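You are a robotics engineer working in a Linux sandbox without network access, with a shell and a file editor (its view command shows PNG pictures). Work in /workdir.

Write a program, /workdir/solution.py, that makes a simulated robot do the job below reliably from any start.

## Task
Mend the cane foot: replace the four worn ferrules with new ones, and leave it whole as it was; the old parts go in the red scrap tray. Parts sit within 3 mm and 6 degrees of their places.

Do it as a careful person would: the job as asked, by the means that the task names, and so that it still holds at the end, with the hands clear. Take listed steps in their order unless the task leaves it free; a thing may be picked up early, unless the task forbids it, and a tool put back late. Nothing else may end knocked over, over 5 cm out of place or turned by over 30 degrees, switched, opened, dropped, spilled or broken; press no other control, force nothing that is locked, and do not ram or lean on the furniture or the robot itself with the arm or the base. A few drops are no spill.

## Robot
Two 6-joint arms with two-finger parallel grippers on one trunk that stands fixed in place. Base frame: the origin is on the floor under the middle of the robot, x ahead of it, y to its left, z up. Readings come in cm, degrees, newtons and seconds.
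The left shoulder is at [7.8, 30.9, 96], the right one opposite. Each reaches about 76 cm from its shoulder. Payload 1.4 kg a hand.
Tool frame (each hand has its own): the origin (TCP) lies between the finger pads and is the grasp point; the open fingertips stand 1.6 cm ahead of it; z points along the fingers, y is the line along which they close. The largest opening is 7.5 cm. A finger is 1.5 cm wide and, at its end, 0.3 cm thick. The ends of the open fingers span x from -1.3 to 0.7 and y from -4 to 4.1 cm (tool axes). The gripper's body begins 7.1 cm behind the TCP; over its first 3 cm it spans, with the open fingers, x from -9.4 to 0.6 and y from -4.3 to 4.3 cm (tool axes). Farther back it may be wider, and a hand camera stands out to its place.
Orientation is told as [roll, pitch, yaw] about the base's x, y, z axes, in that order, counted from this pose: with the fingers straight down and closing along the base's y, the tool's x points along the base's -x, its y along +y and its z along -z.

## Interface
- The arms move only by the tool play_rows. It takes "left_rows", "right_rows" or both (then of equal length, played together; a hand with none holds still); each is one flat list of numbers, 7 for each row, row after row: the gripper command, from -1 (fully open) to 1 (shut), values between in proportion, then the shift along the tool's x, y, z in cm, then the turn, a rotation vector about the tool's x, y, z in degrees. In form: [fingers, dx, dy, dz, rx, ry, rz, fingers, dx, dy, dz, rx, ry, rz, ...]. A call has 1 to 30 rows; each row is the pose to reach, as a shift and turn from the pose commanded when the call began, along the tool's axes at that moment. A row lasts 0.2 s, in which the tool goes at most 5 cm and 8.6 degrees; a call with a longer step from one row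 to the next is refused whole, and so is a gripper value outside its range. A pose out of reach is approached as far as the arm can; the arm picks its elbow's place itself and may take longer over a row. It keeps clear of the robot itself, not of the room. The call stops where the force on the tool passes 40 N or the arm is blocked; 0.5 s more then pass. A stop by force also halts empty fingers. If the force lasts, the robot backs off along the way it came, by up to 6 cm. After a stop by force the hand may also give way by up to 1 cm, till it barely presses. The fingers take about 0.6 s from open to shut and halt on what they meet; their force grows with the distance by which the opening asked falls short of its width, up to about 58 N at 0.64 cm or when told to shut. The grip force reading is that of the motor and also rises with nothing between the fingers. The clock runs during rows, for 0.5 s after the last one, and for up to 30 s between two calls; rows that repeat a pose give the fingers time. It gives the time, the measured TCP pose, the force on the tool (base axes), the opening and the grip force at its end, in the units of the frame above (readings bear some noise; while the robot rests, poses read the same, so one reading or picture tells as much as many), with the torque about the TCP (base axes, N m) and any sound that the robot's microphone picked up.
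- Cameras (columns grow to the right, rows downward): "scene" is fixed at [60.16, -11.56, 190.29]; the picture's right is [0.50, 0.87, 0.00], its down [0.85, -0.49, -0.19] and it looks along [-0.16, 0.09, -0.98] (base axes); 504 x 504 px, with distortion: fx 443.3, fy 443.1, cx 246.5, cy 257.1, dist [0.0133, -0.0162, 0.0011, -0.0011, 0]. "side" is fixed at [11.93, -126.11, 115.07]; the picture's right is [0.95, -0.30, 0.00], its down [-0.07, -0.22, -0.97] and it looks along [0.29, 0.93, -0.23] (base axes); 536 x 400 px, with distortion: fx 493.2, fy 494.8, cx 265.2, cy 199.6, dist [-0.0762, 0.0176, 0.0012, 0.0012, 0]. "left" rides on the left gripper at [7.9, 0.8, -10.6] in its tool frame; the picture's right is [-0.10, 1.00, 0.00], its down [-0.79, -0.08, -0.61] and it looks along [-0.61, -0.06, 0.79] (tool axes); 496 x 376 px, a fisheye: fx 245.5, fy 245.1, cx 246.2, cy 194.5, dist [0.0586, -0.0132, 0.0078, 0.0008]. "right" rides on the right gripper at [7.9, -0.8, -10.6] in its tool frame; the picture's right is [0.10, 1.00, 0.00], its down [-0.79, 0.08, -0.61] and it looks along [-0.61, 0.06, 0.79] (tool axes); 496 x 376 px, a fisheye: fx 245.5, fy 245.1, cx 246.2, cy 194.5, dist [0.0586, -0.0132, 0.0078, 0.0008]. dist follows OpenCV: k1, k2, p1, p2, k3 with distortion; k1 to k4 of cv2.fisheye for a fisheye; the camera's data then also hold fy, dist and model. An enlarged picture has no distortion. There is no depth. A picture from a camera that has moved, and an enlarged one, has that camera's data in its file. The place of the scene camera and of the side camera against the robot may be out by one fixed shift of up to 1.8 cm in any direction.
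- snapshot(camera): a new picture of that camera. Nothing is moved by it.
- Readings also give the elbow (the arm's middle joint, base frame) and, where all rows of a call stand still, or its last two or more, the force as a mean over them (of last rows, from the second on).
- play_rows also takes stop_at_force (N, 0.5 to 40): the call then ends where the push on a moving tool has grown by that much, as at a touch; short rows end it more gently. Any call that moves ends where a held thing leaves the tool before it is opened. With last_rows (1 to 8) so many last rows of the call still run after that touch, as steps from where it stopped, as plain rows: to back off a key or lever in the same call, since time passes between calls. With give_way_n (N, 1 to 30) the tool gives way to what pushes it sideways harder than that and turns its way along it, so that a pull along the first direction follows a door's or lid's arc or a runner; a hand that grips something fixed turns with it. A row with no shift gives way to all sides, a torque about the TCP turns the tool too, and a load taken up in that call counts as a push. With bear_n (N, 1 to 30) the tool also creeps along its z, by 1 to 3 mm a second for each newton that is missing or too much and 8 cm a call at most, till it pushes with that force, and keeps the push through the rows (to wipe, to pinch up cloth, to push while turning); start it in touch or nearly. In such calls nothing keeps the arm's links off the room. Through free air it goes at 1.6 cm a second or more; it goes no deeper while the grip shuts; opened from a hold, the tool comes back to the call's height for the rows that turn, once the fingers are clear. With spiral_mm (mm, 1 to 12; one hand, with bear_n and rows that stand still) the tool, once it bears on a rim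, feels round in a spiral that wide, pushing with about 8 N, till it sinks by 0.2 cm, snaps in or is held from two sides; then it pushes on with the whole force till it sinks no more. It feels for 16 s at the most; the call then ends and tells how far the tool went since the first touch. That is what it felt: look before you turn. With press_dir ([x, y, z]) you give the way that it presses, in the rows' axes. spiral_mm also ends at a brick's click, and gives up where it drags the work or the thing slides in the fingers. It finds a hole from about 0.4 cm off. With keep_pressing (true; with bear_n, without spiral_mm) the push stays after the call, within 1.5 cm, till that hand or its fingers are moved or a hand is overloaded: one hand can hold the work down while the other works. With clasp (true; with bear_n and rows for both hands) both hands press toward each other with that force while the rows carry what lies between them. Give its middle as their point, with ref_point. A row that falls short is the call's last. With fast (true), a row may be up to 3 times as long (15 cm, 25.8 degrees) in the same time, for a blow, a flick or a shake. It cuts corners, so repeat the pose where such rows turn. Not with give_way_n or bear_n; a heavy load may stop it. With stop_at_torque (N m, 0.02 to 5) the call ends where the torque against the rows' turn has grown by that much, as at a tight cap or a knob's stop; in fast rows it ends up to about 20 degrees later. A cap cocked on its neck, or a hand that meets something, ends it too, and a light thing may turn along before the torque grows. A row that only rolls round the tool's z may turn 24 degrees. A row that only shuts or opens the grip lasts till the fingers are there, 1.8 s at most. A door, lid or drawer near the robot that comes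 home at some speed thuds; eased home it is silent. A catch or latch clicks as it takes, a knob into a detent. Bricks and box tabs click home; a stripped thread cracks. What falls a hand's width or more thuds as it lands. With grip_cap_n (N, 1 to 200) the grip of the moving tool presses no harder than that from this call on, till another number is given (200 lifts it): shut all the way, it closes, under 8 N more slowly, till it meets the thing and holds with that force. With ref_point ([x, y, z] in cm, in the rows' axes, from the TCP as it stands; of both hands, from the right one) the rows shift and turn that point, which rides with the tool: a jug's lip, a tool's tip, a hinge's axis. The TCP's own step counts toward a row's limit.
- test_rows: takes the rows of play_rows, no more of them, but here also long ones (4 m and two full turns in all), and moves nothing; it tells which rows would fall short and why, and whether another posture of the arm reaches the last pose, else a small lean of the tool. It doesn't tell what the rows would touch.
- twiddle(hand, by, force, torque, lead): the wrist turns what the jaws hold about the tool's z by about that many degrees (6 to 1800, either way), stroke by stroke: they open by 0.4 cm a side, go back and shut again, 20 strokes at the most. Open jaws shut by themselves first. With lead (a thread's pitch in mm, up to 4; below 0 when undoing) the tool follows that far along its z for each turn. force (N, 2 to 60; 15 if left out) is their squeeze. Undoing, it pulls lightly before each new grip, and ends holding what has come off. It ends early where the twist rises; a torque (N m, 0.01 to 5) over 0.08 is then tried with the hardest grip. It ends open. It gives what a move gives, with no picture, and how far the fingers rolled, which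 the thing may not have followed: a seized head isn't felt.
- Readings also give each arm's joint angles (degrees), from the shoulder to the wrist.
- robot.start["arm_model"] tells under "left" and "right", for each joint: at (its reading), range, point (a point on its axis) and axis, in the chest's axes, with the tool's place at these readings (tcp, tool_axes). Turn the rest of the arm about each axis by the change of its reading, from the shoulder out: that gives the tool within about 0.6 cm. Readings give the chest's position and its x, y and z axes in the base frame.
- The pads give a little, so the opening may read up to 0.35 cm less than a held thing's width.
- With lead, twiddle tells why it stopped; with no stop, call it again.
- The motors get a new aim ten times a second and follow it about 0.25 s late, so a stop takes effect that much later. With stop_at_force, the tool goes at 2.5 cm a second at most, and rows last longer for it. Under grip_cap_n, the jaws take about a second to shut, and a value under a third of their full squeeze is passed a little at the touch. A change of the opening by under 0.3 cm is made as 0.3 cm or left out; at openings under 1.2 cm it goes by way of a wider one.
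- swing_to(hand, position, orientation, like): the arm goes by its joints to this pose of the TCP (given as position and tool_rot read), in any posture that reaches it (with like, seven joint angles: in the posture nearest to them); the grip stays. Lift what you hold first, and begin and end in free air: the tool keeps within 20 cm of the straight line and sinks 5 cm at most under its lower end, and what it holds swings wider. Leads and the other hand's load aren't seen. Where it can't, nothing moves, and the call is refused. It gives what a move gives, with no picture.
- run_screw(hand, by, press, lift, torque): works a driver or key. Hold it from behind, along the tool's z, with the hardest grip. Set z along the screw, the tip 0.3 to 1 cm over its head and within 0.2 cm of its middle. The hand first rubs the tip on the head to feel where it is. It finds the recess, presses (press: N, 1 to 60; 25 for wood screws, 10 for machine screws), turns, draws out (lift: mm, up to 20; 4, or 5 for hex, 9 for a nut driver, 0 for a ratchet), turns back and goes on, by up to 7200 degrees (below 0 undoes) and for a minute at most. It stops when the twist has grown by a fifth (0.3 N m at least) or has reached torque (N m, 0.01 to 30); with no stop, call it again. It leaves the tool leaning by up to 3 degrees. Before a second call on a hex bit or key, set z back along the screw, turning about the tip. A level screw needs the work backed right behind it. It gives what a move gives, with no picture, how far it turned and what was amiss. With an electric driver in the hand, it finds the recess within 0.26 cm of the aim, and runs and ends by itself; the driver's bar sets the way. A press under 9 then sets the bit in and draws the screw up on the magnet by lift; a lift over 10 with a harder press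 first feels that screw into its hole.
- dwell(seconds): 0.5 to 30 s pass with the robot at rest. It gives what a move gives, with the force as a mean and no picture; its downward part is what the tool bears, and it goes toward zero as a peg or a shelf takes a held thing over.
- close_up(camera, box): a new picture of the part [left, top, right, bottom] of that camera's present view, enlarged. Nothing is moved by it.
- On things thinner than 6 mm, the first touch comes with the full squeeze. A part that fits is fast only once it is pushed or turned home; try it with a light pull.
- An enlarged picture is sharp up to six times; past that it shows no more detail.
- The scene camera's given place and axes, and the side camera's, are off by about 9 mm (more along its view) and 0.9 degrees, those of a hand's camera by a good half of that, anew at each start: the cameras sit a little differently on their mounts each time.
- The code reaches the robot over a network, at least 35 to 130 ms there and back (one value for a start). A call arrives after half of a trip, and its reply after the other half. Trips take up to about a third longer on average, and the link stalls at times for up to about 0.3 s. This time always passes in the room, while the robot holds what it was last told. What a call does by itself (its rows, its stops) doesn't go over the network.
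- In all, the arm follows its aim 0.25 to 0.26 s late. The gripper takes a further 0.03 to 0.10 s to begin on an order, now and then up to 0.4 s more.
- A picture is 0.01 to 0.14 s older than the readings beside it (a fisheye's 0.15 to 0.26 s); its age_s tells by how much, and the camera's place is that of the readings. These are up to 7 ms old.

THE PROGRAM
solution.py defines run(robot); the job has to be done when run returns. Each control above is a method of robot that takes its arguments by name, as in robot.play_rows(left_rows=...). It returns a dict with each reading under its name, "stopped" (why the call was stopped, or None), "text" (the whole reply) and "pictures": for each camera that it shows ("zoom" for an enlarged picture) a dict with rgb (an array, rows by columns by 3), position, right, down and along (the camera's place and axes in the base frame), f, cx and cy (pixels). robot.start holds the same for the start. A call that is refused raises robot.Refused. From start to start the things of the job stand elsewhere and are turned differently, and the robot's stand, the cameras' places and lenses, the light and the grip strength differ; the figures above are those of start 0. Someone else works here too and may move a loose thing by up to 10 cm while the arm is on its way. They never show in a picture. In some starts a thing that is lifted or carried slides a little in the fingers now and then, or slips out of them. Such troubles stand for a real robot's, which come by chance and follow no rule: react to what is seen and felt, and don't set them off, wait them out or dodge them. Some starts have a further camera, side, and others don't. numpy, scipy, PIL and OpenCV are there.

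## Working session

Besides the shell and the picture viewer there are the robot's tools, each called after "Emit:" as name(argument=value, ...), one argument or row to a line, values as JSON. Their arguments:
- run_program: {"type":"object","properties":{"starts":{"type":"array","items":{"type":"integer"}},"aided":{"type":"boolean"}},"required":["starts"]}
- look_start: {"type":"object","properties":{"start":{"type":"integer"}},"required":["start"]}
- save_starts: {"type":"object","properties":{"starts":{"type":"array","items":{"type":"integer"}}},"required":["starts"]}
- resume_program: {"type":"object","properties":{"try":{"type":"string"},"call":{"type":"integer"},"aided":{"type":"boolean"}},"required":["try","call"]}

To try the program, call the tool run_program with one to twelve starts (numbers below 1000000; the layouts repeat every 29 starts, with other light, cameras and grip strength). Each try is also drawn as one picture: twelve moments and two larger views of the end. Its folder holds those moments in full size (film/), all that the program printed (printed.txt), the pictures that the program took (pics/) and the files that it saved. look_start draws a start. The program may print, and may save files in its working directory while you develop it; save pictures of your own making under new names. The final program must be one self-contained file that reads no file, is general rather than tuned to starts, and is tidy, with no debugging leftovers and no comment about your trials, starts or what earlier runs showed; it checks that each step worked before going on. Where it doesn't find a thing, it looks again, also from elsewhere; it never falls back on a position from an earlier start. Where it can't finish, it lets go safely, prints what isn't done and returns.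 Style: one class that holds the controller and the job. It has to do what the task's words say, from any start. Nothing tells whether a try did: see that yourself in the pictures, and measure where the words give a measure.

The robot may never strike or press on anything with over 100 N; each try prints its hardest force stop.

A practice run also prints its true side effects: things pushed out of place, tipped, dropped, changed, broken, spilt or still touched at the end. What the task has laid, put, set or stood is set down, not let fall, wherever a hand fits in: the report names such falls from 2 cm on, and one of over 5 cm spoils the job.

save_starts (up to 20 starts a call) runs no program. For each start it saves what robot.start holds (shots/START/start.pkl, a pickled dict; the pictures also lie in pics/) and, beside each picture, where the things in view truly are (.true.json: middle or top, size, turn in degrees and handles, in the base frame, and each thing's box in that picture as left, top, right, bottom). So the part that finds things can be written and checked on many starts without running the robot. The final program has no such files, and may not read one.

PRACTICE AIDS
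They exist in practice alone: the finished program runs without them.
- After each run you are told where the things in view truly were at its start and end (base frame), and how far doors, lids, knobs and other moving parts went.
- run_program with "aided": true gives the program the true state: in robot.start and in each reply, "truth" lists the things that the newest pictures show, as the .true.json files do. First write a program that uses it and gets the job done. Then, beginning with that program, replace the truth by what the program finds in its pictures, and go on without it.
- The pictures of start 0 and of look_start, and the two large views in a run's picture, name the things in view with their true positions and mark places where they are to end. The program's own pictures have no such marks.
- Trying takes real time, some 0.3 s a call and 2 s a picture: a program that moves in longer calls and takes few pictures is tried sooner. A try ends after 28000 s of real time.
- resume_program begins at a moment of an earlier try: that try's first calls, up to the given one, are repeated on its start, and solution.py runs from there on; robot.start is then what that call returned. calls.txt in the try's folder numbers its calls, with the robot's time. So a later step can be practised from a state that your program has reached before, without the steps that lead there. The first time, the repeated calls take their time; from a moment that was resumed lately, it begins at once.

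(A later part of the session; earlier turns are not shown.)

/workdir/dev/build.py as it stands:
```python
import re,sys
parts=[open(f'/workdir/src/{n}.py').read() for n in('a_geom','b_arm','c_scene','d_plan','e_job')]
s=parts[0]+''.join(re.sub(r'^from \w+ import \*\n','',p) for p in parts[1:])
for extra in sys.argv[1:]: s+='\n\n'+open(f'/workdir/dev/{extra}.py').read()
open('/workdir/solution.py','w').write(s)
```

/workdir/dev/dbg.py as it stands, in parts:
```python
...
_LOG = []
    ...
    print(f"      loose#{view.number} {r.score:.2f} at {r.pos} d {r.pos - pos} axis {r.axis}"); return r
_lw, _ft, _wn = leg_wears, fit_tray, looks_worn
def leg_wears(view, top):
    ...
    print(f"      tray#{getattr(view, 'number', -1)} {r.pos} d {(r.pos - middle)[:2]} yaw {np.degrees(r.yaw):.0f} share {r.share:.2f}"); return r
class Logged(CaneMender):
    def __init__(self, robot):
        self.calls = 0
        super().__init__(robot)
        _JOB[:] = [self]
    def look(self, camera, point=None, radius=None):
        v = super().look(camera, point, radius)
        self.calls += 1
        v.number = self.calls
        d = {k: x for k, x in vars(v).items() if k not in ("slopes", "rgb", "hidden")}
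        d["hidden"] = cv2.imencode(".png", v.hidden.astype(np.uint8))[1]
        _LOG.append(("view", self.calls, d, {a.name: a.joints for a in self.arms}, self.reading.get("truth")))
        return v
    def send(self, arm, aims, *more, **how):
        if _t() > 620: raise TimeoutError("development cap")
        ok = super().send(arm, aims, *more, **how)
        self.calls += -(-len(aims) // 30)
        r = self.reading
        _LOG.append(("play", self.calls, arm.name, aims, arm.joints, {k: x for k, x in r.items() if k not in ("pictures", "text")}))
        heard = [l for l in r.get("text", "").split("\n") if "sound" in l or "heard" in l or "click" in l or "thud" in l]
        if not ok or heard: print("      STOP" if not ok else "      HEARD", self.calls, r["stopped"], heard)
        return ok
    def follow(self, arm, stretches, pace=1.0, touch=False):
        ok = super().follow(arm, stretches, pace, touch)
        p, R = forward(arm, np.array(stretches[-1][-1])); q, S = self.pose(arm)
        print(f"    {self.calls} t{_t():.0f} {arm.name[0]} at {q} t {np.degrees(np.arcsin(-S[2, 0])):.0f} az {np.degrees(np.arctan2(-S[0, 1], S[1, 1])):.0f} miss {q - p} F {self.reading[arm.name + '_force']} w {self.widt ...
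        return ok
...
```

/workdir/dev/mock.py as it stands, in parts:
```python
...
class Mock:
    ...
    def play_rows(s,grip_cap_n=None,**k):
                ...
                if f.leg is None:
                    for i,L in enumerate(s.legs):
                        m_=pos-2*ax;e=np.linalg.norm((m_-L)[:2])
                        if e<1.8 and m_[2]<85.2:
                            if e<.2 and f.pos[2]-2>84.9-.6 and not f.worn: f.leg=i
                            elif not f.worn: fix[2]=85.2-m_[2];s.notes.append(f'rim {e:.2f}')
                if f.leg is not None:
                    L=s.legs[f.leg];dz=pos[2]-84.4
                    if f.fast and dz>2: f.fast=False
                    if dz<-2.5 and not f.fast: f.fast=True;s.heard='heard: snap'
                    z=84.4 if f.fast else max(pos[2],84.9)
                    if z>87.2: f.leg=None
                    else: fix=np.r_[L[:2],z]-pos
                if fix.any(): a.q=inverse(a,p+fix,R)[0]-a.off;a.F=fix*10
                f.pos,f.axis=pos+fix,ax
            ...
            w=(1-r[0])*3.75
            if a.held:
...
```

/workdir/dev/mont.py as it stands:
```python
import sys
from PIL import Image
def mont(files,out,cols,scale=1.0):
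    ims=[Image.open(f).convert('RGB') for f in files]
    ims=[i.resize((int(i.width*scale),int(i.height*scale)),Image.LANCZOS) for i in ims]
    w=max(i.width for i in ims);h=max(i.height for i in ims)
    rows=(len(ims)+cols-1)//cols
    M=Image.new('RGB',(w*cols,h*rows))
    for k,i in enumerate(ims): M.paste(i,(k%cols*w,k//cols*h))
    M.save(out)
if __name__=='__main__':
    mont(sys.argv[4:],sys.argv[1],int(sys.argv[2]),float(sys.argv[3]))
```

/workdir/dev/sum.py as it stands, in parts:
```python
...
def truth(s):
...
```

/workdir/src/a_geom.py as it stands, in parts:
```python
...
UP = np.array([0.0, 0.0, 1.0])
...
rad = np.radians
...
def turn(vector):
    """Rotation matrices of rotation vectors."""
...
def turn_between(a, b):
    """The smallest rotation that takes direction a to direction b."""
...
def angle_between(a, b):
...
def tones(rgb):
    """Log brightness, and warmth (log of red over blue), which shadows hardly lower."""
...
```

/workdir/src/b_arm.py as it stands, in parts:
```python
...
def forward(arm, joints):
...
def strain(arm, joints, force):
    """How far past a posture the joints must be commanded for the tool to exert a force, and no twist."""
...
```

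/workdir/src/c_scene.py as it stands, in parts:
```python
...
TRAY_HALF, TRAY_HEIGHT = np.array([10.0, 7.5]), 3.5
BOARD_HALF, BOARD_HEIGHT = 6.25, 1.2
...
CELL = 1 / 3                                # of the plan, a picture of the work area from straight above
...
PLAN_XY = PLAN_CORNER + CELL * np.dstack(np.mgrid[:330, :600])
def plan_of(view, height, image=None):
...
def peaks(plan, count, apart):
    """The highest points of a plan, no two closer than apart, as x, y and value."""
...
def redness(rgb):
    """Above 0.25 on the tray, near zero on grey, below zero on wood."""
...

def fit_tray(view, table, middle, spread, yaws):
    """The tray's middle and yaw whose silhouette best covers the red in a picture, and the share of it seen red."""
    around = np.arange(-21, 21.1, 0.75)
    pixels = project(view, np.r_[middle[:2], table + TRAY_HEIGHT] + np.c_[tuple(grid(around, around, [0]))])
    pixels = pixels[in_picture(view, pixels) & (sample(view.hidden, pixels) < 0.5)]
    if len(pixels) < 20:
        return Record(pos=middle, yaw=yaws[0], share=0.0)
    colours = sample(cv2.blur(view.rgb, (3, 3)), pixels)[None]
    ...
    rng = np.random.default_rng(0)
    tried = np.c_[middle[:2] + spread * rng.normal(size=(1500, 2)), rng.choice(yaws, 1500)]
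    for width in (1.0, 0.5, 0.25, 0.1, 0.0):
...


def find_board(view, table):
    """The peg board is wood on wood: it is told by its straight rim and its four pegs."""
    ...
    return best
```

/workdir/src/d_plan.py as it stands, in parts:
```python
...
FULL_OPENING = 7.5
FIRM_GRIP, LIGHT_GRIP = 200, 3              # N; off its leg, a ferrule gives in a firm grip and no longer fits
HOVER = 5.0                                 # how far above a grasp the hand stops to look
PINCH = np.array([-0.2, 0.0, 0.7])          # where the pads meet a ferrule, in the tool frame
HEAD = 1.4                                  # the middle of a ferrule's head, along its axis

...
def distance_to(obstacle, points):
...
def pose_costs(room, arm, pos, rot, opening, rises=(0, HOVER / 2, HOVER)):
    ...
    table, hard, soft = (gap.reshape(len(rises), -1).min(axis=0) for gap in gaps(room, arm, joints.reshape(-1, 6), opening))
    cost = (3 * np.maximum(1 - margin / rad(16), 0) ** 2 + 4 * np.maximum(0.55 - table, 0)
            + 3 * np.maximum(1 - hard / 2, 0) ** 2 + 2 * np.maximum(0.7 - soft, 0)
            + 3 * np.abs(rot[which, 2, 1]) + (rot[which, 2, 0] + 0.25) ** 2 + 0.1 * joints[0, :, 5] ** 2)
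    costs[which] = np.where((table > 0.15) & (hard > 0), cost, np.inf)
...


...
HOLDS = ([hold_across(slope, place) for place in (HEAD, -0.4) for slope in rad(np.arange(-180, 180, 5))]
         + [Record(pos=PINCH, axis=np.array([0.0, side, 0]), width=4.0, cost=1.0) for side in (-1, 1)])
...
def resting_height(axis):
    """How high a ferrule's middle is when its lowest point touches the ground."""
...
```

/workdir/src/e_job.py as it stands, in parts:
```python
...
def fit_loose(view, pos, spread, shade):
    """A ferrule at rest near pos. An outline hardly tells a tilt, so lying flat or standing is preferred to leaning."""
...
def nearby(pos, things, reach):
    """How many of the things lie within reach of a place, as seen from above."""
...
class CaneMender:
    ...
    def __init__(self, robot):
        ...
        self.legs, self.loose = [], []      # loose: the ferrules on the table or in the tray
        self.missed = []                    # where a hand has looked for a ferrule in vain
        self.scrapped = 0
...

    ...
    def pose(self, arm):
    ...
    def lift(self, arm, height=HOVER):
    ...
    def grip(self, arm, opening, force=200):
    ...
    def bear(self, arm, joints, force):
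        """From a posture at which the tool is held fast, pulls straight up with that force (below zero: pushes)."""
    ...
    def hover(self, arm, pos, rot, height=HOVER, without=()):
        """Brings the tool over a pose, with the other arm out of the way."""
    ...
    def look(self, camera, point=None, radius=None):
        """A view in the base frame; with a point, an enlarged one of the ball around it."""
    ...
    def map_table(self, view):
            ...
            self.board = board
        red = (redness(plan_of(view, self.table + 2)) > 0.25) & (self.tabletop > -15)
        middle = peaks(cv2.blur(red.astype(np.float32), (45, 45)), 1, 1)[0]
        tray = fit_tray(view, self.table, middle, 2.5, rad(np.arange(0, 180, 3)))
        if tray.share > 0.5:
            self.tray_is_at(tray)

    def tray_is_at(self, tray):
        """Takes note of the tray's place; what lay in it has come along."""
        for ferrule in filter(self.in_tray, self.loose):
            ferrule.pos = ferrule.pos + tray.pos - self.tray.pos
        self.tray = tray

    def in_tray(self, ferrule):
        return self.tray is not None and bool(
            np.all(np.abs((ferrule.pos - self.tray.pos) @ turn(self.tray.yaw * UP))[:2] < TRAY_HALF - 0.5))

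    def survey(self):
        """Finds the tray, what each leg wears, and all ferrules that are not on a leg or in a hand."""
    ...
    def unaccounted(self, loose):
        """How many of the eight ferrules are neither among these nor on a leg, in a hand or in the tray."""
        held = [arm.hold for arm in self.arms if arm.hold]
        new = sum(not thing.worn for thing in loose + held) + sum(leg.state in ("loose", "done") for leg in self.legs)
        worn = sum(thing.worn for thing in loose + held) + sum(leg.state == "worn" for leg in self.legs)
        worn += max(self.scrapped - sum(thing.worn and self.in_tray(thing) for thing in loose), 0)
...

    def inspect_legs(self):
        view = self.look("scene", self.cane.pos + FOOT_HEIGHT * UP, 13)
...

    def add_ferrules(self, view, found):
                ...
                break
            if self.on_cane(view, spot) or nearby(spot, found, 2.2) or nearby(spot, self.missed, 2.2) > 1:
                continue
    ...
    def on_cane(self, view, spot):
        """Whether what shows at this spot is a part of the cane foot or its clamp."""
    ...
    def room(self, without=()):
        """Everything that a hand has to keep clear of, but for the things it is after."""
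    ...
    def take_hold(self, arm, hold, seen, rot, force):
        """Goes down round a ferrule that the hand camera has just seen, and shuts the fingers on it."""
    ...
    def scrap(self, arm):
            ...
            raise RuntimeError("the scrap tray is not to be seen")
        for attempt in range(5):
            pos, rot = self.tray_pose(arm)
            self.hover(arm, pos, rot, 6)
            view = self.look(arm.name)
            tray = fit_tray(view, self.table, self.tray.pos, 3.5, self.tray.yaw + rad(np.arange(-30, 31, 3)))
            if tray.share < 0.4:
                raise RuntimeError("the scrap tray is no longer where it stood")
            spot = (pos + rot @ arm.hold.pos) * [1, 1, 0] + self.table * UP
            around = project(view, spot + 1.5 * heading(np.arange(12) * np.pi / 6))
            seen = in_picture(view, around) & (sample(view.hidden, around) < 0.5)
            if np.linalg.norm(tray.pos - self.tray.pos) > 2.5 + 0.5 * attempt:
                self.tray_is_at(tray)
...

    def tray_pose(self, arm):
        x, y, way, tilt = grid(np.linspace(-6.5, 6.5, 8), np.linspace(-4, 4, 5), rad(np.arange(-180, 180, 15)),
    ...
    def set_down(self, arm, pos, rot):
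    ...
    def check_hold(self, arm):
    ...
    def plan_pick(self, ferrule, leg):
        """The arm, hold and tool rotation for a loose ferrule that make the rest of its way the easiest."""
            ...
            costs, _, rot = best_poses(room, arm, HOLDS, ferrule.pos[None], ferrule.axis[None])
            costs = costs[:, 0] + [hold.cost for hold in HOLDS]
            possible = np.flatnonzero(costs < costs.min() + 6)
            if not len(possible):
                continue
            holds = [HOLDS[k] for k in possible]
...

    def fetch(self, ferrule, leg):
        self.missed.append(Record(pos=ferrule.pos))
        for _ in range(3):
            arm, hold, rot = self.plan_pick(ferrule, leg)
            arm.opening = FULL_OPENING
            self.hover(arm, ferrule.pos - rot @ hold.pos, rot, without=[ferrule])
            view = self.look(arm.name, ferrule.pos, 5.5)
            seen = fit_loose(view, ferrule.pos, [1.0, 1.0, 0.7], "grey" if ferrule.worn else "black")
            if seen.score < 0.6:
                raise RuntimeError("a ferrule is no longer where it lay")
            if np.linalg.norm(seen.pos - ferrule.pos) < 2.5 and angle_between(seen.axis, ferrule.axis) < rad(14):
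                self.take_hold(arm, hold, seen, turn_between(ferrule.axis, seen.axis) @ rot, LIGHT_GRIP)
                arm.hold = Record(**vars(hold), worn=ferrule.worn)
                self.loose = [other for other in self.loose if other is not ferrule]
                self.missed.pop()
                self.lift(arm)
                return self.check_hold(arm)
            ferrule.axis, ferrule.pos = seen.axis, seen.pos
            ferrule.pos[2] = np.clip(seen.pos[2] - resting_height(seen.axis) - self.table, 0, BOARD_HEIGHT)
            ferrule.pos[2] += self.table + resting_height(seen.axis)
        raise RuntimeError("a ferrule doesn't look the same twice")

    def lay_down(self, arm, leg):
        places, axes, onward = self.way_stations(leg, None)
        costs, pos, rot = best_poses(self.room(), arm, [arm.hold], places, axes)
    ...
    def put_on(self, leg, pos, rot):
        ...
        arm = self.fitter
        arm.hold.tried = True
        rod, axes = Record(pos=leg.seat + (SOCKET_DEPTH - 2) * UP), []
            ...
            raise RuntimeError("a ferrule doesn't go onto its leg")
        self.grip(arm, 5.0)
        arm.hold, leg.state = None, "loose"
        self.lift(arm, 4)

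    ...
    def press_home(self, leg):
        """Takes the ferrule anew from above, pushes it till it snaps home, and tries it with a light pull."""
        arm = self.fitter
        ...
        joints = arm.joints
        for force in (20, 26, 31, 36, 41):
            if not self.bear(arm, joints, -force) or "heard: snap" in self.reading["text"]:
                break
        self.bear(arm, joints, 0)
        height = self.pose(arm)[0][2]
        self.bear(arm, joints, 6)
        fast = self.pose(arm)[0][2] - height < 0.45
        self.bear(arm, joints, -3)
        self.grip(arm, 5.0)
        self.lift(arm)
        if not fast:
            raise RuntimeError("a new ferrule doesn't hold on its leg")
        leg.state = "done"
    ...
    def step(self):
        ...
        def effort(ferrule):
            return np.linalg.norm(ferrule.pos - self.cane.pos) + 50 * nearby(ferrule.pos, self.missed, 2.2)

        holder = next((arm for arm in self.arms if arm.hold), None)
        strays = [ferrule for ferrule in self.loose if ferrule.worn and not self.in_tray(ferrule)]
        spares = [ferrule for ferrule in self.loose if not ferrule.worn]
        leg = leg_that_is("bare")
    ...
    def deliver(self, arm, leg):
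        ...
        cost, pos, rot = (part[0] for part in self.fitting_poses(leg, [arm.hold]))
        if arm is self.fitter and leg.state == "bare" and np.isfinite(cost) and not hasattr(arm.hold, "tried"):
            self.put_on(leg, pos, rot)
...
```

```bash
cd /workdir && python - <<'EOF'
import re
p='src/e_job.py'; s=open(p).read()
old=s[s.index("        for attempt in range(5):\n            pos, rot = self.tray_pose(arm)"):s.index("    def tray_pose(self, arm):")]
new='''        pos, rot = self.tray_pose(arm)
        self.hover(arm, pos, rot, 6)
        if tray_has_moved(self.look("scene"), self.tray):
            self.survey()
            pos, rot = self.tray_pose(arm)
            self.hover(arm, pos, rot, 6)
        self.set_down(arm, pos, rot)
        self.scrapped += 1

'''
s=s.replace(old,new)
old=s[s.index("        for force in (20, 26, 31, 36, 41):"):s.index("        self.grip(arm, 5.0)\n        self.lift(arm)\n        if not fast")]
new='''        for force in (20, 26, 31, 36, 41):
            through = self.bear(arm, joints, -force)
            fast = "heard: snap" in self.reading["text"]
            if fast or not through:
                break
        if not fast:
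            self.bear(arm, joints, 0)
            height = self.pose(arm)[0][2]
            self.bear(arm, joints, 6)
            fast = self.pose(arm)[0][2] - height < 0.45
        self.bear(arm, joints, -3)
'''
s=s.replace(old,new)
s=s.replace('"""Takes the ferrule anew from above, pushes it till it snaps home, and tries it with a light pull."""','"""Takes the ferrule anew from above and pushes it home. If no snap is heard, tries it with a light pull."""')
s=s.replace('''        tray = fit_tray(view, self.table, middle, 2.5, rad(np.arange(0, 180, 3)))
        if tray.share > 0.5:
            self.tray_is_at(tray)

    def tray_is_at(self, tray):
        """Takes note of the tray's place; what lay in it has come along."""
        for ferrule in filter(self.in_tray, self.loose):
            ferrule.pos = ferrule.pos + tray.pos - self.tray.pos
        self.tray = tray
''','''        tray = fit_tray(view, self.table, middle)
        if tray.share > 0.5:
            for ferrule in filter(self.in_tray, self.loose):
                ferrule.pos = ferrule.pos + tray.pos - self.tray.pos
            self.tray = tray
''')
s=s.replace('''        red = (redness(plan_of(view, self.table + 2)) > 0.25) & (self.tabletop > -15)
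        middle = peaks(cv2.blur(red.astype(np.float32), (45, 45)), 1, 1)[0]
        tray = fit_tray(view, self.table, middle)
''','''        tray = find_tray(view, self.table, self.tabletop > -15)
''')
open(p,'w').write(s)

p='src/c_scene.py'; s=open(p).read()
s=s.replace('''def fit_tray(view, table, middle, spread, yaws):
    """The tray's middle and yaw whose silhouette best covers the red in a picture, and the share of it seen red."""
    around = np.arange(-21, 21.1, 0.75)
''','''def find_tray(view, table, area):
    """The tray's middle and yaw whose silhouette best covers the red in a picture, and the share of it seen red."""
    reddest = cv2.blur(((redness(plan_of(view, table + 2)) > 0.25) & area).astype(np.float32), (45, 45))
    middle, around = peaks(reddest, 1, 1)[0], np.arange(-21, 21.1, 0.75)
''')
s=s.replace("return Record(pos=middle, yaw=yaws[0], share=0.0)","return Record(share=0.0)")
s=s.replace("tried = np.c_[middle[:2] + spread * rng.normal(size=(1500, 2)), rng.choice(yaws, 1500)]","tried = np.c_[middle[:2] + 2.5 * rng.normal(size=(1500, 2)), rng.uniform(0, np.pi, 1500)]")
s=s.replace('''def find_board(view, table):''','''def depth_in_tray(tray, points):
    """How far inside the tray's rim the points lie, as seen from above."""
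    return np.min(TRAY_HALF - np.abs((points[..., :2] - tray.pos[:2]) @ turn(tray.yaw * UP)[:2, :2]), axis=-1)


def tray_has_moved(view, tray):
    """Whether red shows well outside the place where the tray stood, or wood well inside it."""
    height, depth = tray.pos[2] + 2, depth_in_tray(tray, PLAN_XY)
    plan = plan_of(view, height)
    red, wood = redness(plan) > 0.25, (redness(plan) < -0.05) & (tones(plan)[..., 1] > 0.55)
    amiss = (red & (depth < -2) & (depth > -12)) | (wood & (depth > 2))
    return np.sum(amiss & (plan_of(view, height, view.hidden) < 0.5)) * CELL ** 2 > 8


def find_board(view, table):''')
open(p,'w').write(s)
p='src/e_job.py'; s=open(p).read()
s=s.replace('''        return self.tray is not None and bool(
            np.all(np.abs((ferrule.pos - self.tray.pos) @ turn(self.tray.yaw * UP))[:2] < TRAY_HALF - 0.5))
''','''        return self.tray is not None and bool(depth_in_tray(self.tray, ferrule.pos) > 0.5)
''')
open(p,'w').write(s)

p='dev/dbg.py'; s=open(p).read()
s=s.replace("_lw, _ft, _wn = leg_wears, fit_tray, looks_worn","_lw, _ft, _wn, _tm = leg_wears, find_tray, looks_worn, tray_has_moved")
old=s[s.index("def fit_tray(view"):s.index("class Logged")]
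s=s.replace(old,'''def find_tray(view, table, area):
    r = _ft(view, table, area); _LOG.append(("tray", getattr(view, "number", -1), table, vars(r).copy()))
    print(f"      tray#{getattr(view, 'number', -1)}", r); return r
def tray_has_moved(view, tray):
    r = _tm(view, tray); print("      tray moved", r); return r
''')
open(p,'w').write(s)

p='dev/mock.py'; s=open(p).read()
s=s.replace("""                    if f.fast and dz>2: f.fast=False
                    if dz<-2.5 and not f.fast""","""                    fz=dz/(100*(forward(a,a.q+.01*strain(a,a.q,UP))[0]-forward(a,a.q)[0])[2])
                    if f.fast and fz>15: f.fast=False
                    if fz<-22 and not f.fast""")
open(p,'w').write(s)
EOF
grep -n "fit_tray" -r src dev/*.py; python dev/build.py dbg && (python dev/mock.py 0 9 & python dev/mock.py 1 4; wait)
```

```text
dev/c1.py:16:    r=fit_tray(v,74,pk,2.5,rad(np.arange(0,180,3)));t2=time.time()
0 fitted 4 scrap 4 t 326 wall 36 relays 4 gap (-0.04, 'table', 276) ['rim 0.30', 'fall -1.0', 'fall -0.9', 'fall -0.9'] [] Done: four new ferrules are fitted, and the worn ones are in the scrap tray.
9 fitted 4 scrap 4 t 330 wall 37 relays 4 gap (0.06, 'cane', 323) [] [] Done: four new ferrules are fitted, and the worn ones are in the scrap tray.
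1 fitted 3 scrap 4 t 446 wall 130 relays 4 gap (0.07, 'cane', 31) ['rim 0.29', 'rim 0.29'] ['a ferrule is no longer where it lay', 'a ferrule is no longer where it lay', 'a ferrule is no longer where it lay', 'a ferrule is no longer where it lay'] Not done: 1 new ferrules are not fitted, 0 worn ones not scrapped.
4 fitted 4 scrap 4 t 262 wall 39 relays 1 gap (-0.05, 'cane', 215) ['rim 0.25'] [] Done: four new ferrules are fitted, and the worn ones are in the scrap tray.
```

```bash
cd /workdir && grep -n -E "^(fetch|survey|Trouble|lay_down|put_on|press_home|   loose|      loose#)" /tmp/mock_1.txt | head -90; python -c "
import sys;sys.path.insert(0,'dev')
from sum import truth
for t in truth(1): print(t)"
```

```text
61:survey #52 t79
68:      loose#56 1.00 at [51.98 53.41 75.87] d [-0.02  0.08 -0.1 ] axis [0.95 0.28 0.14]
69:      loose#57 1.00 at [41.23 16.5  75.98] d [-0.1   0.16  0.02] axis [ 0.52 -0.84  0.15]
70:      loose#58 1.00 at [43.14 47.34 75.92] d [ 0.14  0.   -0.04] axis [-0.73 -0.68  0.09]
71:      loose#59 1.00 at [50.48 19.37 75.95] d [ 0.14 -0.3  -0.01] axis [-0.25  0.96  0.13]
72:   loose [([52.0, 53.4, 75.9], 'new'), ([41.2, 16.5, 76.0], 'new'), ([43.1, 47.3, 76.0], 'new'), ([50.5, 19.4, 75.9], 'new'), ([51.8, -30.7, 76.9], 'worn'), ([57.2, -29.4, 77.0], 'worn'), ([62.6, -28.0, 77.1], 'worn'), ([52.1, -24.4, 77.2], 'worn')] tray [ 57.6  -27.21  74.46] board [51.   42.   74.46]
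73:fetch #59 t83 [41.23 16.5  75.95] [ 41.61 -21.89  84.86]
77:      loose#61 0.99 at [41.75 16.2  75.77] d [ 0.52 -0.29 -0.19] axis [ 0.52 -0.84  0.13]
80:lay_down #64 t94 [ 41.61 -21.89  84.86]
84:fetch #68 t104 [45.    6.67 75.93] [ 41.61 -21.89  84.86]
88:      loose#70 0.99 at [44.89  6.68 75.84] d [-0.11  0.01 -0.09] axis [-0.94  0.32  0.16]
91:put_on #73 t115 [ 41.61 -21.89  84.86]
112:press_home #89 t135 [ 41.61 -21.89  84.86]
121:fetch #98 t148 [50.48 19.37 75.92] [41.48 -4.89 84.86]
126:      loose#101 0.99 at [52.78 20.02 75.66] d [ 2.3   0.65 -0.26] axis [-0.22  0.97  0.13]
129:lay_down #104 t160 [41.48 -4.89 84.86]
133:fetch #108 t167 [45.    6.67 75.93] [41.48 -4.89 84.86]
138:      loose#112 0.99 at [43.3   5.97 75.93] d [-1.7  -0.69 -0.  ] axis [-0.94  0.3   0.16]
141:put_on #115 t183 [41.48 -4.89 84.86]
153:press_home #125 t195 [41.48 -4.89 84.86]
162:fetch #134 t208 [43.14 47.33 75.96] [ 53.61 -21.8   84.86]
167:      loose#137 0.99 at [45.01 48.71 76.55] d [1.86 1.38 0.59] axis [-0.76 -0.5  -0.41]
171:      loose#139 0.99 at [44.78 48.98 76.49] d [-0.23  0.27 -0.19] axis [-0.75 -0.5  -0.42]
174:lay_down #142 t221 [ 53.61 -21.8   84.86]
178:fetch #146 t229 [45.    6.67 75.93] [ 53.61 -21.8   84.86]
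183:      loose#150 0.99 at [43.19  5.78 75.93] d [-1.81 -0.89 -0.  ] axis [-0.95  0.27  0.16]
186:put_on #153 t245 [ 53.61 -21.8   84.86]
204:press_home #167 t264 [ 53.61 -21.8   84.86]
213:fetch #176 t278 [51.98 53.39 75.94] [53.48 -4.8  84.86]
218:      loose#179 0.99 at [53.68 55.11 76.  ] d [1.7  1.73 0.06] axis [0.96 0.24 0.17]
221:lay_down #182 t289 [53.48 -4.8  84.86]
225:fetch #186 t298 [45.    0.   75.93] [53.48 -4.8  84.86]
229:      loose#189 0.29 at [44.59  0.34 76.15] d [-0.41  0.34  0.22] axis [ 0.42  0.87 -0.25]
230:Trouble: a ferrule is no longer where it lay
233:survey #190 t307
240:      loose#194 1.00 at [43.09 -0.25 76.25] d [0.09 0.08 0.29] axis [-0.47 -0.87  0.14]
241:   loose [([43.1, -0.3, 75.9], 'new'), ([51.9, -30.9, 76.9], 'worn'), ([57.3, -29.5, 77.0], 'worn'), ([62.7, -28.2, 77.1], 'worn'), ([52.3, -24.6, 77.2], 'worn')] tray [ 57.73 -27.38  74.46] board [51.   42.   74.46]
242:fetch #194 t312 [43.08 -0.29 75.93] [53.48 -4.8  84.86]
246:      loose#196 0.55 at [45.08  0.2  75.66] d [ 2.    0.49 -0.28] axis [-0.51 -0.85  0.12]
247:Trouble: a ferrule is no longer where it lay
250:survey #197 t317
257:      loose#201 1.00 at [ 51.64 -31.21  76.3 ] d [ 0.97 -0.21  0.33] axis [-0.01  0.    1.  ]
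258:      loose#202 1.00 at [ 62.75 -28.5   76.38] d [ 0.08 -0.5   0.41] axis [-0.01  0.    1.  ]
259:      loose#202 1.00 at [ 57.13 -29.89  76.41] d [-0.2  -0.55  0.44] axis [-0.01  0.    1.  ]
260:      loose#202 1.00 at [ 51.66 -31.34  75.96] d [0.32 1.99 0.  ] axis [-0.01 -0.    1.  ]
261:      loose#203 0.89 at [13.58 49.57 75.79] d [ 0.91  0.24 -0.17] axis [ 0.14 -0.08  0.99]
262:      loose#204 0.46 at [70.86 26.56 75.98] d [ 0.86 -1.44  0.02] axis [0.03 0.99 0.16]
263:      loose#205 1.00 at [43.11 -0.21 76.33] d [-1.55 -1.55  0.36] axis [-0.47 -0.88  0.08]
264:   loose [([51.6, -31.1, 76.5], 'worn'), ([62.7, -28.5, 76.5], 'worn'), ([57.1, -29.9, 76.5], 'worn'), ([13.8, 49.3, 76.6], 'worn'), ([43.1, -0.3, 76.0], 'new'), ([52.3, -24.6, 77.2], 'worn')] tray [ 57.72 -27.39  74.46] board [51.   42.   74.46]
265:fetch #205 t321 [13.81 49.31 76.63]
269:      loose#207 0.04 at [13.75 49.4  76.53] d [-0.06  0.09 -0.1 ] axis [-0.18 -0.97  0.14]
270:Trouble: a ferrule is no longer where it lay
273:survey #208 t327
280:      loose#212 1.00 at [ 51.64 -31.21  76.32] d [ 0.97 -0.21  0.35] axis [-0.01  0.    1.  ]
281:      loose#213 1.00 at [ 62.75 -28.49  76.4 ] d [ 0.41 -0.49  0.43] axis [-0.01  0.    1.  ]
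282:      loose#213 1.00 at [ 57.13 -29.91  76.35] d [-0.2  -0.58  0.38] axis [-0.01  0.    1.  ]
283:      loose#213 1.00 at [ 51.65 -31.34  75.97] d [0.32 2.   0.01] axis [-0.01 -0.    1.  ]
284:      loose#214 0.87 at [13.3  49.66 75.93] d [ 0.63  0.66 -0.03] axis [-0.09  0.13 -0.99]
285:      loose#215 0.47 at [70.84 26.49 76.07] d [ 1.18 -0.84  0.11] axis [0.03 0.99 0.13]
286:      loose#216 1.00 at [43.1  -0.24 76.36] d [-1.57 -1.58  0.4 ] axis [-0.47 -0.87  0.14]
287:   loose [([51.6, -31.1, 76.5], 'worn'), ([62.7, -28.5, 76.5], 'worn'), ([57.1, -29.9, 76.5], 'worn'), ([13.5, 49.4, 76.7], 'worn'), ([43.1, -0.3, 75.9], 'new'), ([52.3, -24.6, 77.2], 'worn')] tray [ 57.72 -27.37  74.46] board [51.   42.   74.46]
288:fetch #216 t331 [13.5  49.43 76.67]
292:      loose#218 0.04 at [13.75 49.26 76.67] d [ 0.25 -0.17  0.01] axis [-0.   -0.01  1.  ]
293:Trouble: a ferrule is no longer where it lay
296:survey #219 t335
303:      loose#223 1.00 at [ 51.64 -31.21  76.3 ] d [ 0.97 -0.21  0.33] axis [-0.01  0.    1.  ]
304:      loose#224 1.00 at [ 62.74 -28.48  76.43] d [ 0.41 -0.48  0.47] axis [-0.01  0.    1.  ]
305:      loose#224 1.00 at [ 57.13 -29.9   76.39] d [-0.2  -0.56  0.42] axis [-0.01  0.    1.  ]
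306:      loose#224 1.00 at [ 51.65 -31.34  75.96] d [ 0.32  1.99 -0.01] axis [-0.01 -0.    1.  ]
307:      loose#225 0.46 at [70.87 26.57 75.97] d [ 0.87 -1.43  0.01] axis [0.03 0.99 0.12]
308:      loose#226 1.00 at [43.11 -0.22 76.25] d [-1.56 -1.56  0.29] axis [-0.47 -0.88  0.08]
309:   loose [([51.6, -31.1, 76.5], 'worn'), ([62.7, -28.5, 76.5], 'worn'), ([57.1, -29.9, 76.5], 'worn'), ([43.1, -0.3, 76.0], 'new'), ([52.3, -24.6, 77.2], 'worn')] tray [ 57.73 -27.37  74.46] board [51.   42.   74.46]
310:fetch #226 t339 [43.1  -0.25 75.98] [53.48 -4.8  84.86]
314:      loose#228 0.51 at [45.09  0.18 75.69] d [ 1.99  0.44 -0.29] axis [-0.51 -0.85  0.12]
315:Trouble: a ferrule is no longer where it lay
318:survey #229 t344
325:      loose#233 1.00 at [ 51.64 -31.21  76.32] d [ 0.97 -0.21  0.36] axis [-0.01  0.    1.  ]
326:      loose#234 1.00 at [ 62.74 -28.49  76.42] d [ 0.41 -0.49  0.45] axis [-0.01  0.    1.  ]
327:      loose#234 1.00 at [ 57.13 -29.9   76.38] d [-0.2  -0.57  0.41] axis [-0.01  0.    1.  ]
328:      loose#234 1.00 at [ 51.65 -31.33  75.99] d [0.32 2.   0.02] axis [-0.01 -0.    1.  ]
329:      loose#235 0.46 at [70.86 26.56 76.  ] d [ 0.86 -1.44  0.03] axis [0.02 0.99 0.16]
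330:      loose#236 1.00 at [43.11 -0.22 76.25] d [-1.56 -1.56  0.28] axis [-0.47 -0.88  0.08]
331:   loose [([51.6, -31.1, 76.5], 'worn'), ([62.7, -28.5, 76.5], 'worn'), ([57.1, -29.9, 76.5], 'worn'), ([43.1, -0.3, 76.0], 'new'), ([52.2, -24.6, 77.2], 'worn')] tray [ 57.67 -27.35  74.46] board [51.   42.   74.46]
332:fetch #236 t348 [43.1  -0.25 75.98] [53.48 -4.8  84.86]
336:      loose#238 0.52 at [45.07  0.19 75.67] d [ 1.97  0.44 -0.3 ] axis [-0.51 -0.85  0.12]
337:Trouble: a ferrule is no longer where it lay
340:survey #239 t354
347:      loose#243 1.00 at [ 51.64 -31.22  76.28] d [ 0.97 -0.22  0.31] axis [-0.01  0.    1.  ]
348:      loose#244 1.00 at [ 62.74 -28.49  76.41] d [ 0.08 -0.49  0.45] axis [-0.01  0.    1.  ]
349:      loose#244 1.00 at [ 57.13 -29.9   76.38] d [-0.2  -0.56  0.42] axis [-0.01  0.    1.  ]
{'name': 'new ferrule', 'centre': [42.3, 17.0, 75.4], 'size': [3.2, 3.2, 4.0], 'yaw': -179.0, 'tilt': 82, 'foot_top_z': [73.0, 77.8], 'box': [247, 147, 273, 166]}
{'name': 'new ferrule', 'centre': [44.5, 47.8, 76.1], 'size': [3.2, 3.2, 4.0], 'yaw': 104.0, 'tilt': 112, 'foot_top_z': [73.9, 78.4], 'box': [406, 147, 431, 170]}
{'name': 'new ferrule', 'centre': [51.6, 19.8, 75.4], 'size': [3.2, 3.2, 4.0], 'yaw': -137.0, 'tilt': 82, 'foot_top_z': [73.0, 77.8], 'box': [266, 185, 289, 204]}
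{'name': 'new ferrule', 'centre': [53.4, 54.0, 75.4], 'size': [3.2, 3.2, 4.0], 'yaw': 108.0, 'tilt': 82, 'foot_top_z': [72.9, 77.9], 'box': [420, 180, 434, 201]}
{'name': 'peg board', 'centre': [52.4, 42.8, 75.3], 'size': [12.5, 12.5, 2.6], 'yaw': -71.0, 'tilt': 0, 'foot_top_z': [74.0, 76.6], 'box': [351, 151, 411, 213]}
{'name': 'red scrap tray', 'top': [58.4, -27.1, 74.4], 'size': [14.0, 19.0], 'yaw': -76.0}
{'name': 'scrap tray', 'centre': [58.4, -27.1, 75.7], 'size': [15.0, 20.0, 3.5], 'yaw': -76.0, 'tilt': 0, 'foot_top_z': [74.0, 77.5], 'box': [53, 194, 132, 262]}
{'name': 'worn ferrule', 'centre': [42.5, -21.5, 84.4], 'size': [3.2, 3.2, 4.0], 'yaw': -90.0, 'tilt': 0, 'foot_top_z': [82.4, 86.4], 'box': [45, 193, 68, 219]}
{'name': 'worn ferrule', 'centre': [42.5, -4.5, 84.4], 'size': [3.2, 3.2, 4.0], 'yaw': -90.0, 'tilt': 0, 'foot_top_z': [82.4, 86.4], 'box': [116, 186, 139, 214]}
{'name': 'worn ferrule', 'centre': [54.5, -21.5, 84.4], 'size': [3.2, 3.2, 4.0], 'yaw': -90.0, 'tilt': 0, 'foot_top_z': [82.4, 86.4], 'box': [77, 234, 97, 258]}
{'name': 'worn ferrule', 'centre': [54.5, -4.5, 84.4], 'size': [3.2, 3.2, 4.0], 'yaw': -90.0, 'tilt': 0, 'foot_top_z': [82.4, 86.4]}
```

```bash
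cd /workdir && sed -n 219,247p /tmp/mock_1.txt; rm -f /tmp/mock_???.png; (PICS=1 timeout 100 python dev/mock.py 1 >/dev/null); ls /tmp/mock_*.png | wc -l
```

```text
    180 t286 l at [54.47 55.22 76.64] t 45 az 14 miss [ 0.07 -0.07  0.05] F [0.0, 0.0, 0.0] w 4.8
    182 t289 l at [54.3  55.29 81.53] t 45 az 14 miss [-0.12 -0.03 -0.11] F [0.0, 0.0, 0.0] w 3.04
lay_down #182 t289 [53.48 -4.8  84.86]
    183 t294 l at [44.68 -0.75 79.61] t 43 az -120 miss [ 0.06 -0.09  0.11] F [0.0, 0.0, 0.0] w 3.04
    184 t296 l at [44.57 -0.69 76.3 ] t 43 az -120 miss [-0.05 -0.03 -0.  ] F [0.0, 0.0, 0.0] w 3.04 touch
    186 t298 l at [44.66 -0.74 82.32] t 43 az -120 miss [ 0.09 -0.05  0.02] F [0.0, 0.0, 0.0] w 4.2
fetch #186 t298 [45.    0.   75.93] [53.48 -4.8  84.86]
plan_pick #186 t298 [45.    0.   75.93] [53.48 -4.8  84.86]
   -> left hold [-1.59  0.    0.82] [ 1.   -0.   -0.09] cpu 0.5
    188 t306 l at [44.31 -1.3  81.89] t -3 az 60 miss [0.08 0.04 0.05] F [0.0, 0.0, 0.0] w 7.5
      loose#189 0.29 at [44.59  0.34 76.15] d [-0.41  0.34  0.22] axis [ 0.42  0.87 -0.25]
Trouble: a ferrule is no longer where it lay
recover #189 t306
    190 t307 l at [44.27 -1.27 85.84] t -3 az 60 miss [-0.04  0.03 -0.05] F [0.0, 0.0, 0.0] w 7.5 touch
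survey #190 t307
    191 t312 l at [ 21.38  45.33 102.56] t 18 az 45 miss [ 0.06  0.02 -0.02] F [0.0, 0.0, 0.0] w 7.5
      tray#192 namespace(pos=array([ 57.73, -27.38,  74.46]), yaw=np.float64(0.24517252063731926), share=0.8363970588235294)
      leg new
      leg new
      leg new
      leg bare
      loose#194 1.00 at [43.09 -0.25 76.25] d [0.09 0.08 0.29] axis [-0.47 -0.87  0.14]
   loose [([43.1, -0.3, 75.9], 'new'), ([51.9, -30.9, 76.9], 'worn'), ([57.3, -29.5, 77.0], 'worn'), ([62.7, -28.2, 77.1], 'worn'), ([52.3, -24.6, 77.2], 'worn')] tray [ 57.73 -27.38  74.46] board [51.   42.   74.46]
fetch #194 t312 [43.08 -0.29 75.93] [53.48 -4.8  84.86]
plan_pick #194 t312 [43.08 -0.29 75.93] [53.48 -4.8  84.86]
   -> left hold [-1.59  0.    0.82] [ 1.   -0.   -0.09] cpu 0.5
    195 t316 l at [42.21 -1.55 81.73] t -3 az 61 miss [-0.14  0.11 -0.11] F [0.0, 0.0, 0.0] w 7.5
      loose#196 0.55 at [45.08  0.2  75.66] d [ 2.    0.49 -0.28] axis [-0.51 -0.85  0.12]
Trouble: a ferrule is no longer where it lay
117
```

```bash
cd /workdir && python dev/mont.py dev/m1.png 6 0.5 $(ls /tmp/mock_*.png | sed -n 72,95p) && echo ok
```

```text
ok
```

View /workdir/dev/m1.png

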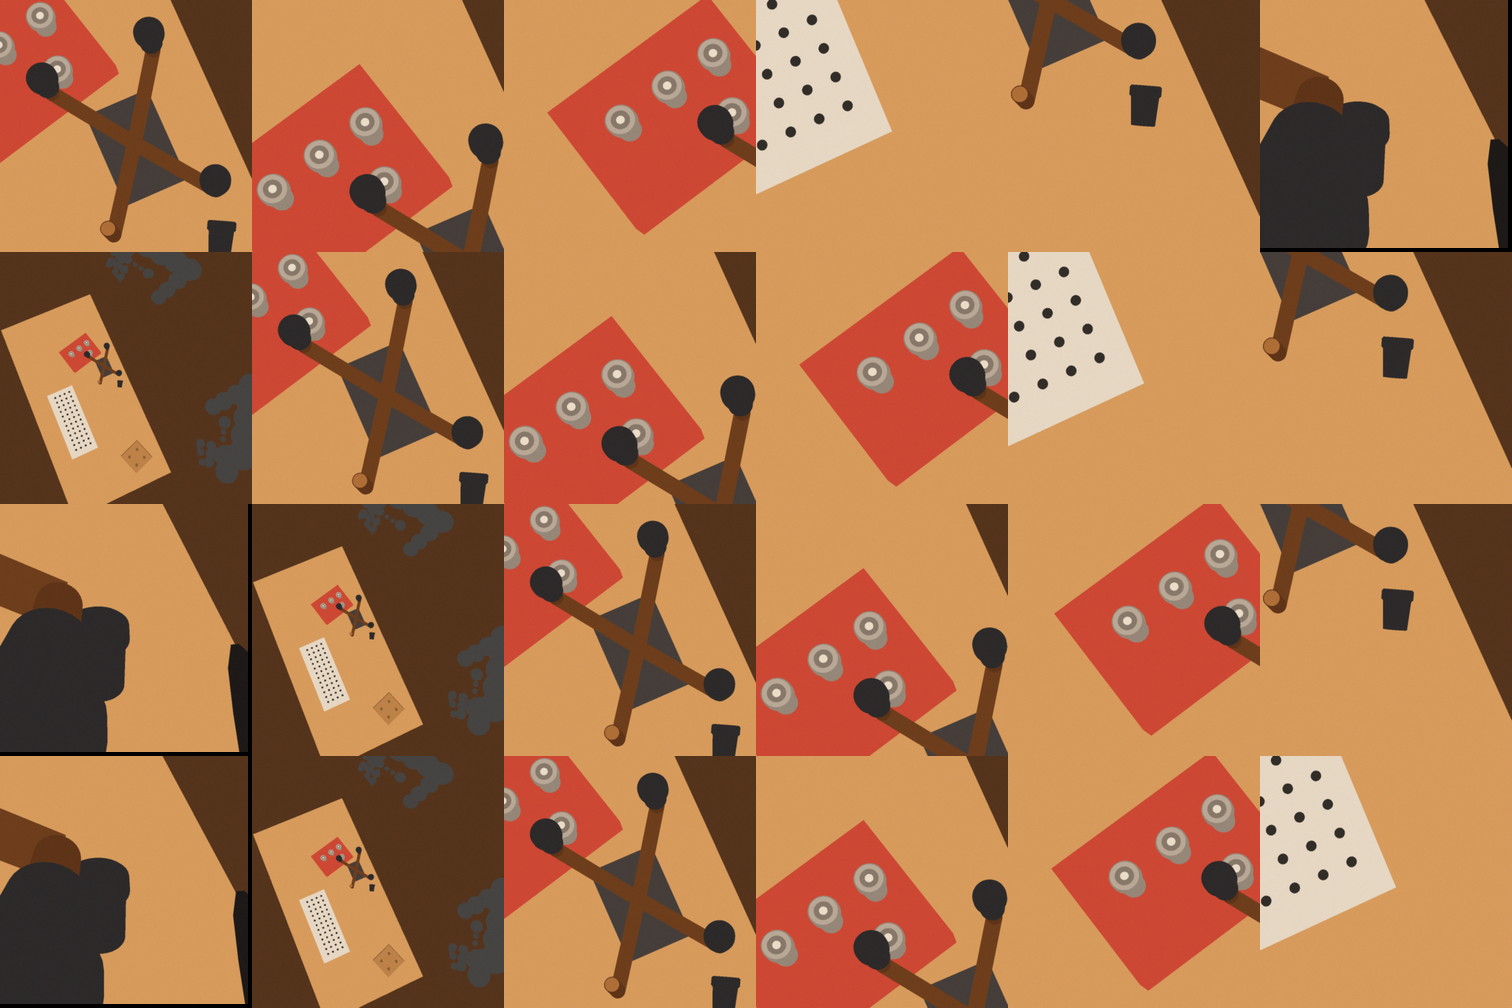

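```bash
cd /workdir && python - <<'EOF'
p='src/d_plan.py'; s=open(p).read()
s=s.replace('''HEAD = 1.4   ''','''LENS = np.array([7.9, 0.0, -10.6])          # roughly where a hand's camera is, in the tool frame
HEAD = 1.4   ''')
s=s.replace('''    cost = (3 * np.maximum(1 - margin / rad(16), 0) ** 2''','''    sight = pos[which] + np.multiply.outer([0.3, 0.45, 0.6, 0.75], rot[which] @ LENS + HOVER * UP)
    clear = np.min([distance_to(obstacle, sight).min(axis=0) for obstacle in room.blocks if not obstacle.soft], axis=0)
    cost = (3 * np.maximum(1 - margin / rad(16), 0) ** 2''')
s=s.replace('''+ 2 * np.maximum(0.7 - soft, 0)
''','''+ 2 * np.maximum(0.7 - soft, 0) + 2 * np.maximum(1.3 - clear, 0)
''')
open(p,'w').write(s)
p='src/e_job.py'; s=open(p).read()
s=s.replace('''            costs = costs[:, 0] + [hold.cost for hold in HOLDS]
''','''            costs = costs[:, 0] + [hold.cost for hold in HOLDS]
            for miss in self.missed:
                costs += 3 * nearby(ferrule.pos, [miss], 3) * (np.linalg.norm(rot[:, 0] - miss.rot, axis=(1, 2)) < 0.6)
''')
s=s.replace('''        self.missed.append(Record(pos=ferrule.pos))
        for _ in range(3):
            arm, hold, rot = self.plan_pick(ferrule, leg)
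''','''        miss = Record(pos=ferrule.pos, rot=np.zeros((3, 3)))
        self.missed.append(miss)
        for _ in range(3):
            arm, hold, rot = self.plan_pick(ferrule, leg)
            miss.rot = rot
''')
s=s.replace("self.missed = []                    # where a hand has looked for a ferrule in vain","self.missed = []                    # where a hand has reached for a ferrule in vain, and how it was turned")
open(p,'w').write(s)
EOF
grep -n "miss.rot\|miss = " src/e_job.py
```

```text
132:            miss = np.clip(before - arm.joints, -rad(1.5), rad(1.5))
533:                costs += 3 * nearby(ferrule.pos, [miss], 3) * (np.linalg.norm(rot[:, 0] - miss.rot, axis=(1, 2)) < 0.6)
552:        miss = Record(pos=ferrule.pos, rot=np.zeros((3, 3)))
556:            miss.rot = rot
```

```bash
cd /workdir && python - <<'EOF'
p='src/e_job.py'; s=open(p).read()
old=s[s.index("    def fetch(self, ferrule, leg):"):s.index("    def lay_down(self, arm, leg):")]
new='''    def fetch(self, ferrule, leg):
        """Picks a loose ferrule up. If it lies otherwise than thought, the grasp is planned anew."""
        for _ in range(3):
            arm, hold, rot = self.plan_pick(ferrule, leg)
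            arm.opening = FULL_OPENING
            self.hover(arm, ferrule.pos - rot @ hold.pos, rot, without=[ferrule])
            view = self.look(arm.name, ferrule.pos, 5.5)
            seen = fit_loose(view, ferrule.pos, [1.0, 1.0, 0.7], "grey" if ferrule.worn else "black")
            as_thought = np.linalg.norm(seen.pos - ferrule.pos) < 2.5 and angle_between(seen.axis, ferrule.axis) < rad(14)
            if as_thought or seen.score < 0.6:
                break
            ground = np.clip(seen.pos[2] - resting_height(seen.axis), self.table, self.table + BOARD_HEIGHT)
            ferrule.axis, ferrule.pos = seen.axis, np.r_[seen.pos[:2], ground + resting_height(seen.axis)]
        self.missed.append(Record(pos=ferrule.pos, rot=rot))
        if seen.score < 0.6 or not as_thought:
            raise RuntimeError("a ferrule is not where it was seen")
        self.take_hold(arm, hold, seen, turn_between(ferrule.axis, seen.axis) @ rot, LIGHT_GRIP)
        self.missed.pop()
        arm.hold = Record(**vars(hold), worn=ferrule.worn, offered=False)
        self.loose = [other for other in self.loose if other is not ferrule]
        self.lift(arm)
        self.check_hold(arm)

'''
s=s.replace(old,new)
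s=s.replace("arm.hold.tried = True","arm.hold.offered = True").replace('not hasattr(arm.hold, "tried")','not arm.hold.offered')
s=s.replace("if self.on_cane(view, spot) or nearby(spot, found, 2.2) or nearby(spot, self.missed, 2.2) > 1:","if self.on_cane(view, spot) or nearby(spot, found, 2.2):")
s=s.replace('''        held = [arm.hold for arm in self.arms if arm.hold]
        new =''','''        held = [arm.hold for arm in self.arms if arm.hold]
        loose = [ferrule for ferrule in loose if self.misses(ferrule) < 2]
        new =''')
s=s.replace('''    def inspect_legs(self):''','''    def misses(self, ferrule):
        return nearby(ferrule.pos, self.missed, 2.2)

    def inspect_legs(self):''')
s=s.replace("+ 50 * nearby(ferrule.pos, self.missed, 2.2)","+ 50 * self.misses(ferrule)")
s=s.replace("strays = [ferrule for ferrule in self.loose if ferrule.worn and not self.in_tray(ferrule)]","strays = [each for each in self.loose if each.worn and not self.in_tray(each) and self.misses(each) < 3]")
s=s.replace("spares = [ferrule for ferrule in self.loose if not ferrule.worn]","spares = [each for each in self.loose if not each.worn]")
s=s.replace('''            for miss in self.missed:
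                costs += 3 * nearby(ferrule.pos, [miss], 3) * (np.linalg.norm(rot[:, 0] - miss.rot, axis=(1, 2)) < 0.6)''','''            for miss in self.missed:
                costs += 3 * nearby(ferrule.pos, [miss], 2.2) * (np.linalg.norm(rot[:, 0] - miss.rot, axis=(1, 2)) < 0.6)''')
open(p,'w').write(s)
EOF
python dev/build.py dbg && (python dev/mock.py 1 16 & python dev/mock.py 12 21; wait)
```

```text
1 fitted 3 scrap 4 t 620 wall 82 relays 31 gap (0.07, 'cane', 31) ['rim 0.29', 'rim 0.29'] ['a ferrule is not where it was seen'] m, [inverse(arm, here + parts * (pos - here), rots)[0]], **how)
           ~~~~~~~~~~~^^^^^^^^^^^^^^^^^^^^^^^^^^^^^^^^^^^^^^^^^^^^^^^^^^^^^^^^^^^^^^^^^^
  File "/workdir/solution.py", line 1560, in follow
    ok = super().follow(arm, stretches, pace, touch)
  File "/workdir/solution.py", line 849, in follow
    through = self.send(arm, np.array(aims[1:] + aims[-1:]))
  File "/workdir/solution.py", line 1551, in send
    if _t() > 620: raise TimeoutError("development cap")
                   ^^^^^^^^^^^^^^^^^^^^^^^^^^^^^^^^^^^^^
TimeoutError: development cap

END calls 441 t 620 cpu 81 wall 82

12 fitted 1 scrap 4 t 155 wall 103 relays 1 gap (0.07, 'cane', 14) [] ['no way to pick up a ferrule', 'no way to pick up a ferrule', 'no way to pick up a ferrule', 'no way to pick up a ferrule'] Not done: 3 new ferrules are not fitted, 0 worn ones not scrapped.
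16 fitted 4 scrap 4 t 334 wall 40 relays 4 gap (0.02, 'cane', 326) [] [] Done: four new ferrules are fitted, and the worn ones are in the scrap tray.
21 fitted 4 scrap 4 t 342 wall 45 relays 4 gap (0.06, 'cane', 31) ['rim 0.23'] [] Done: four new ferrules are fitted, and the worn ones are in the scrap tray.
```

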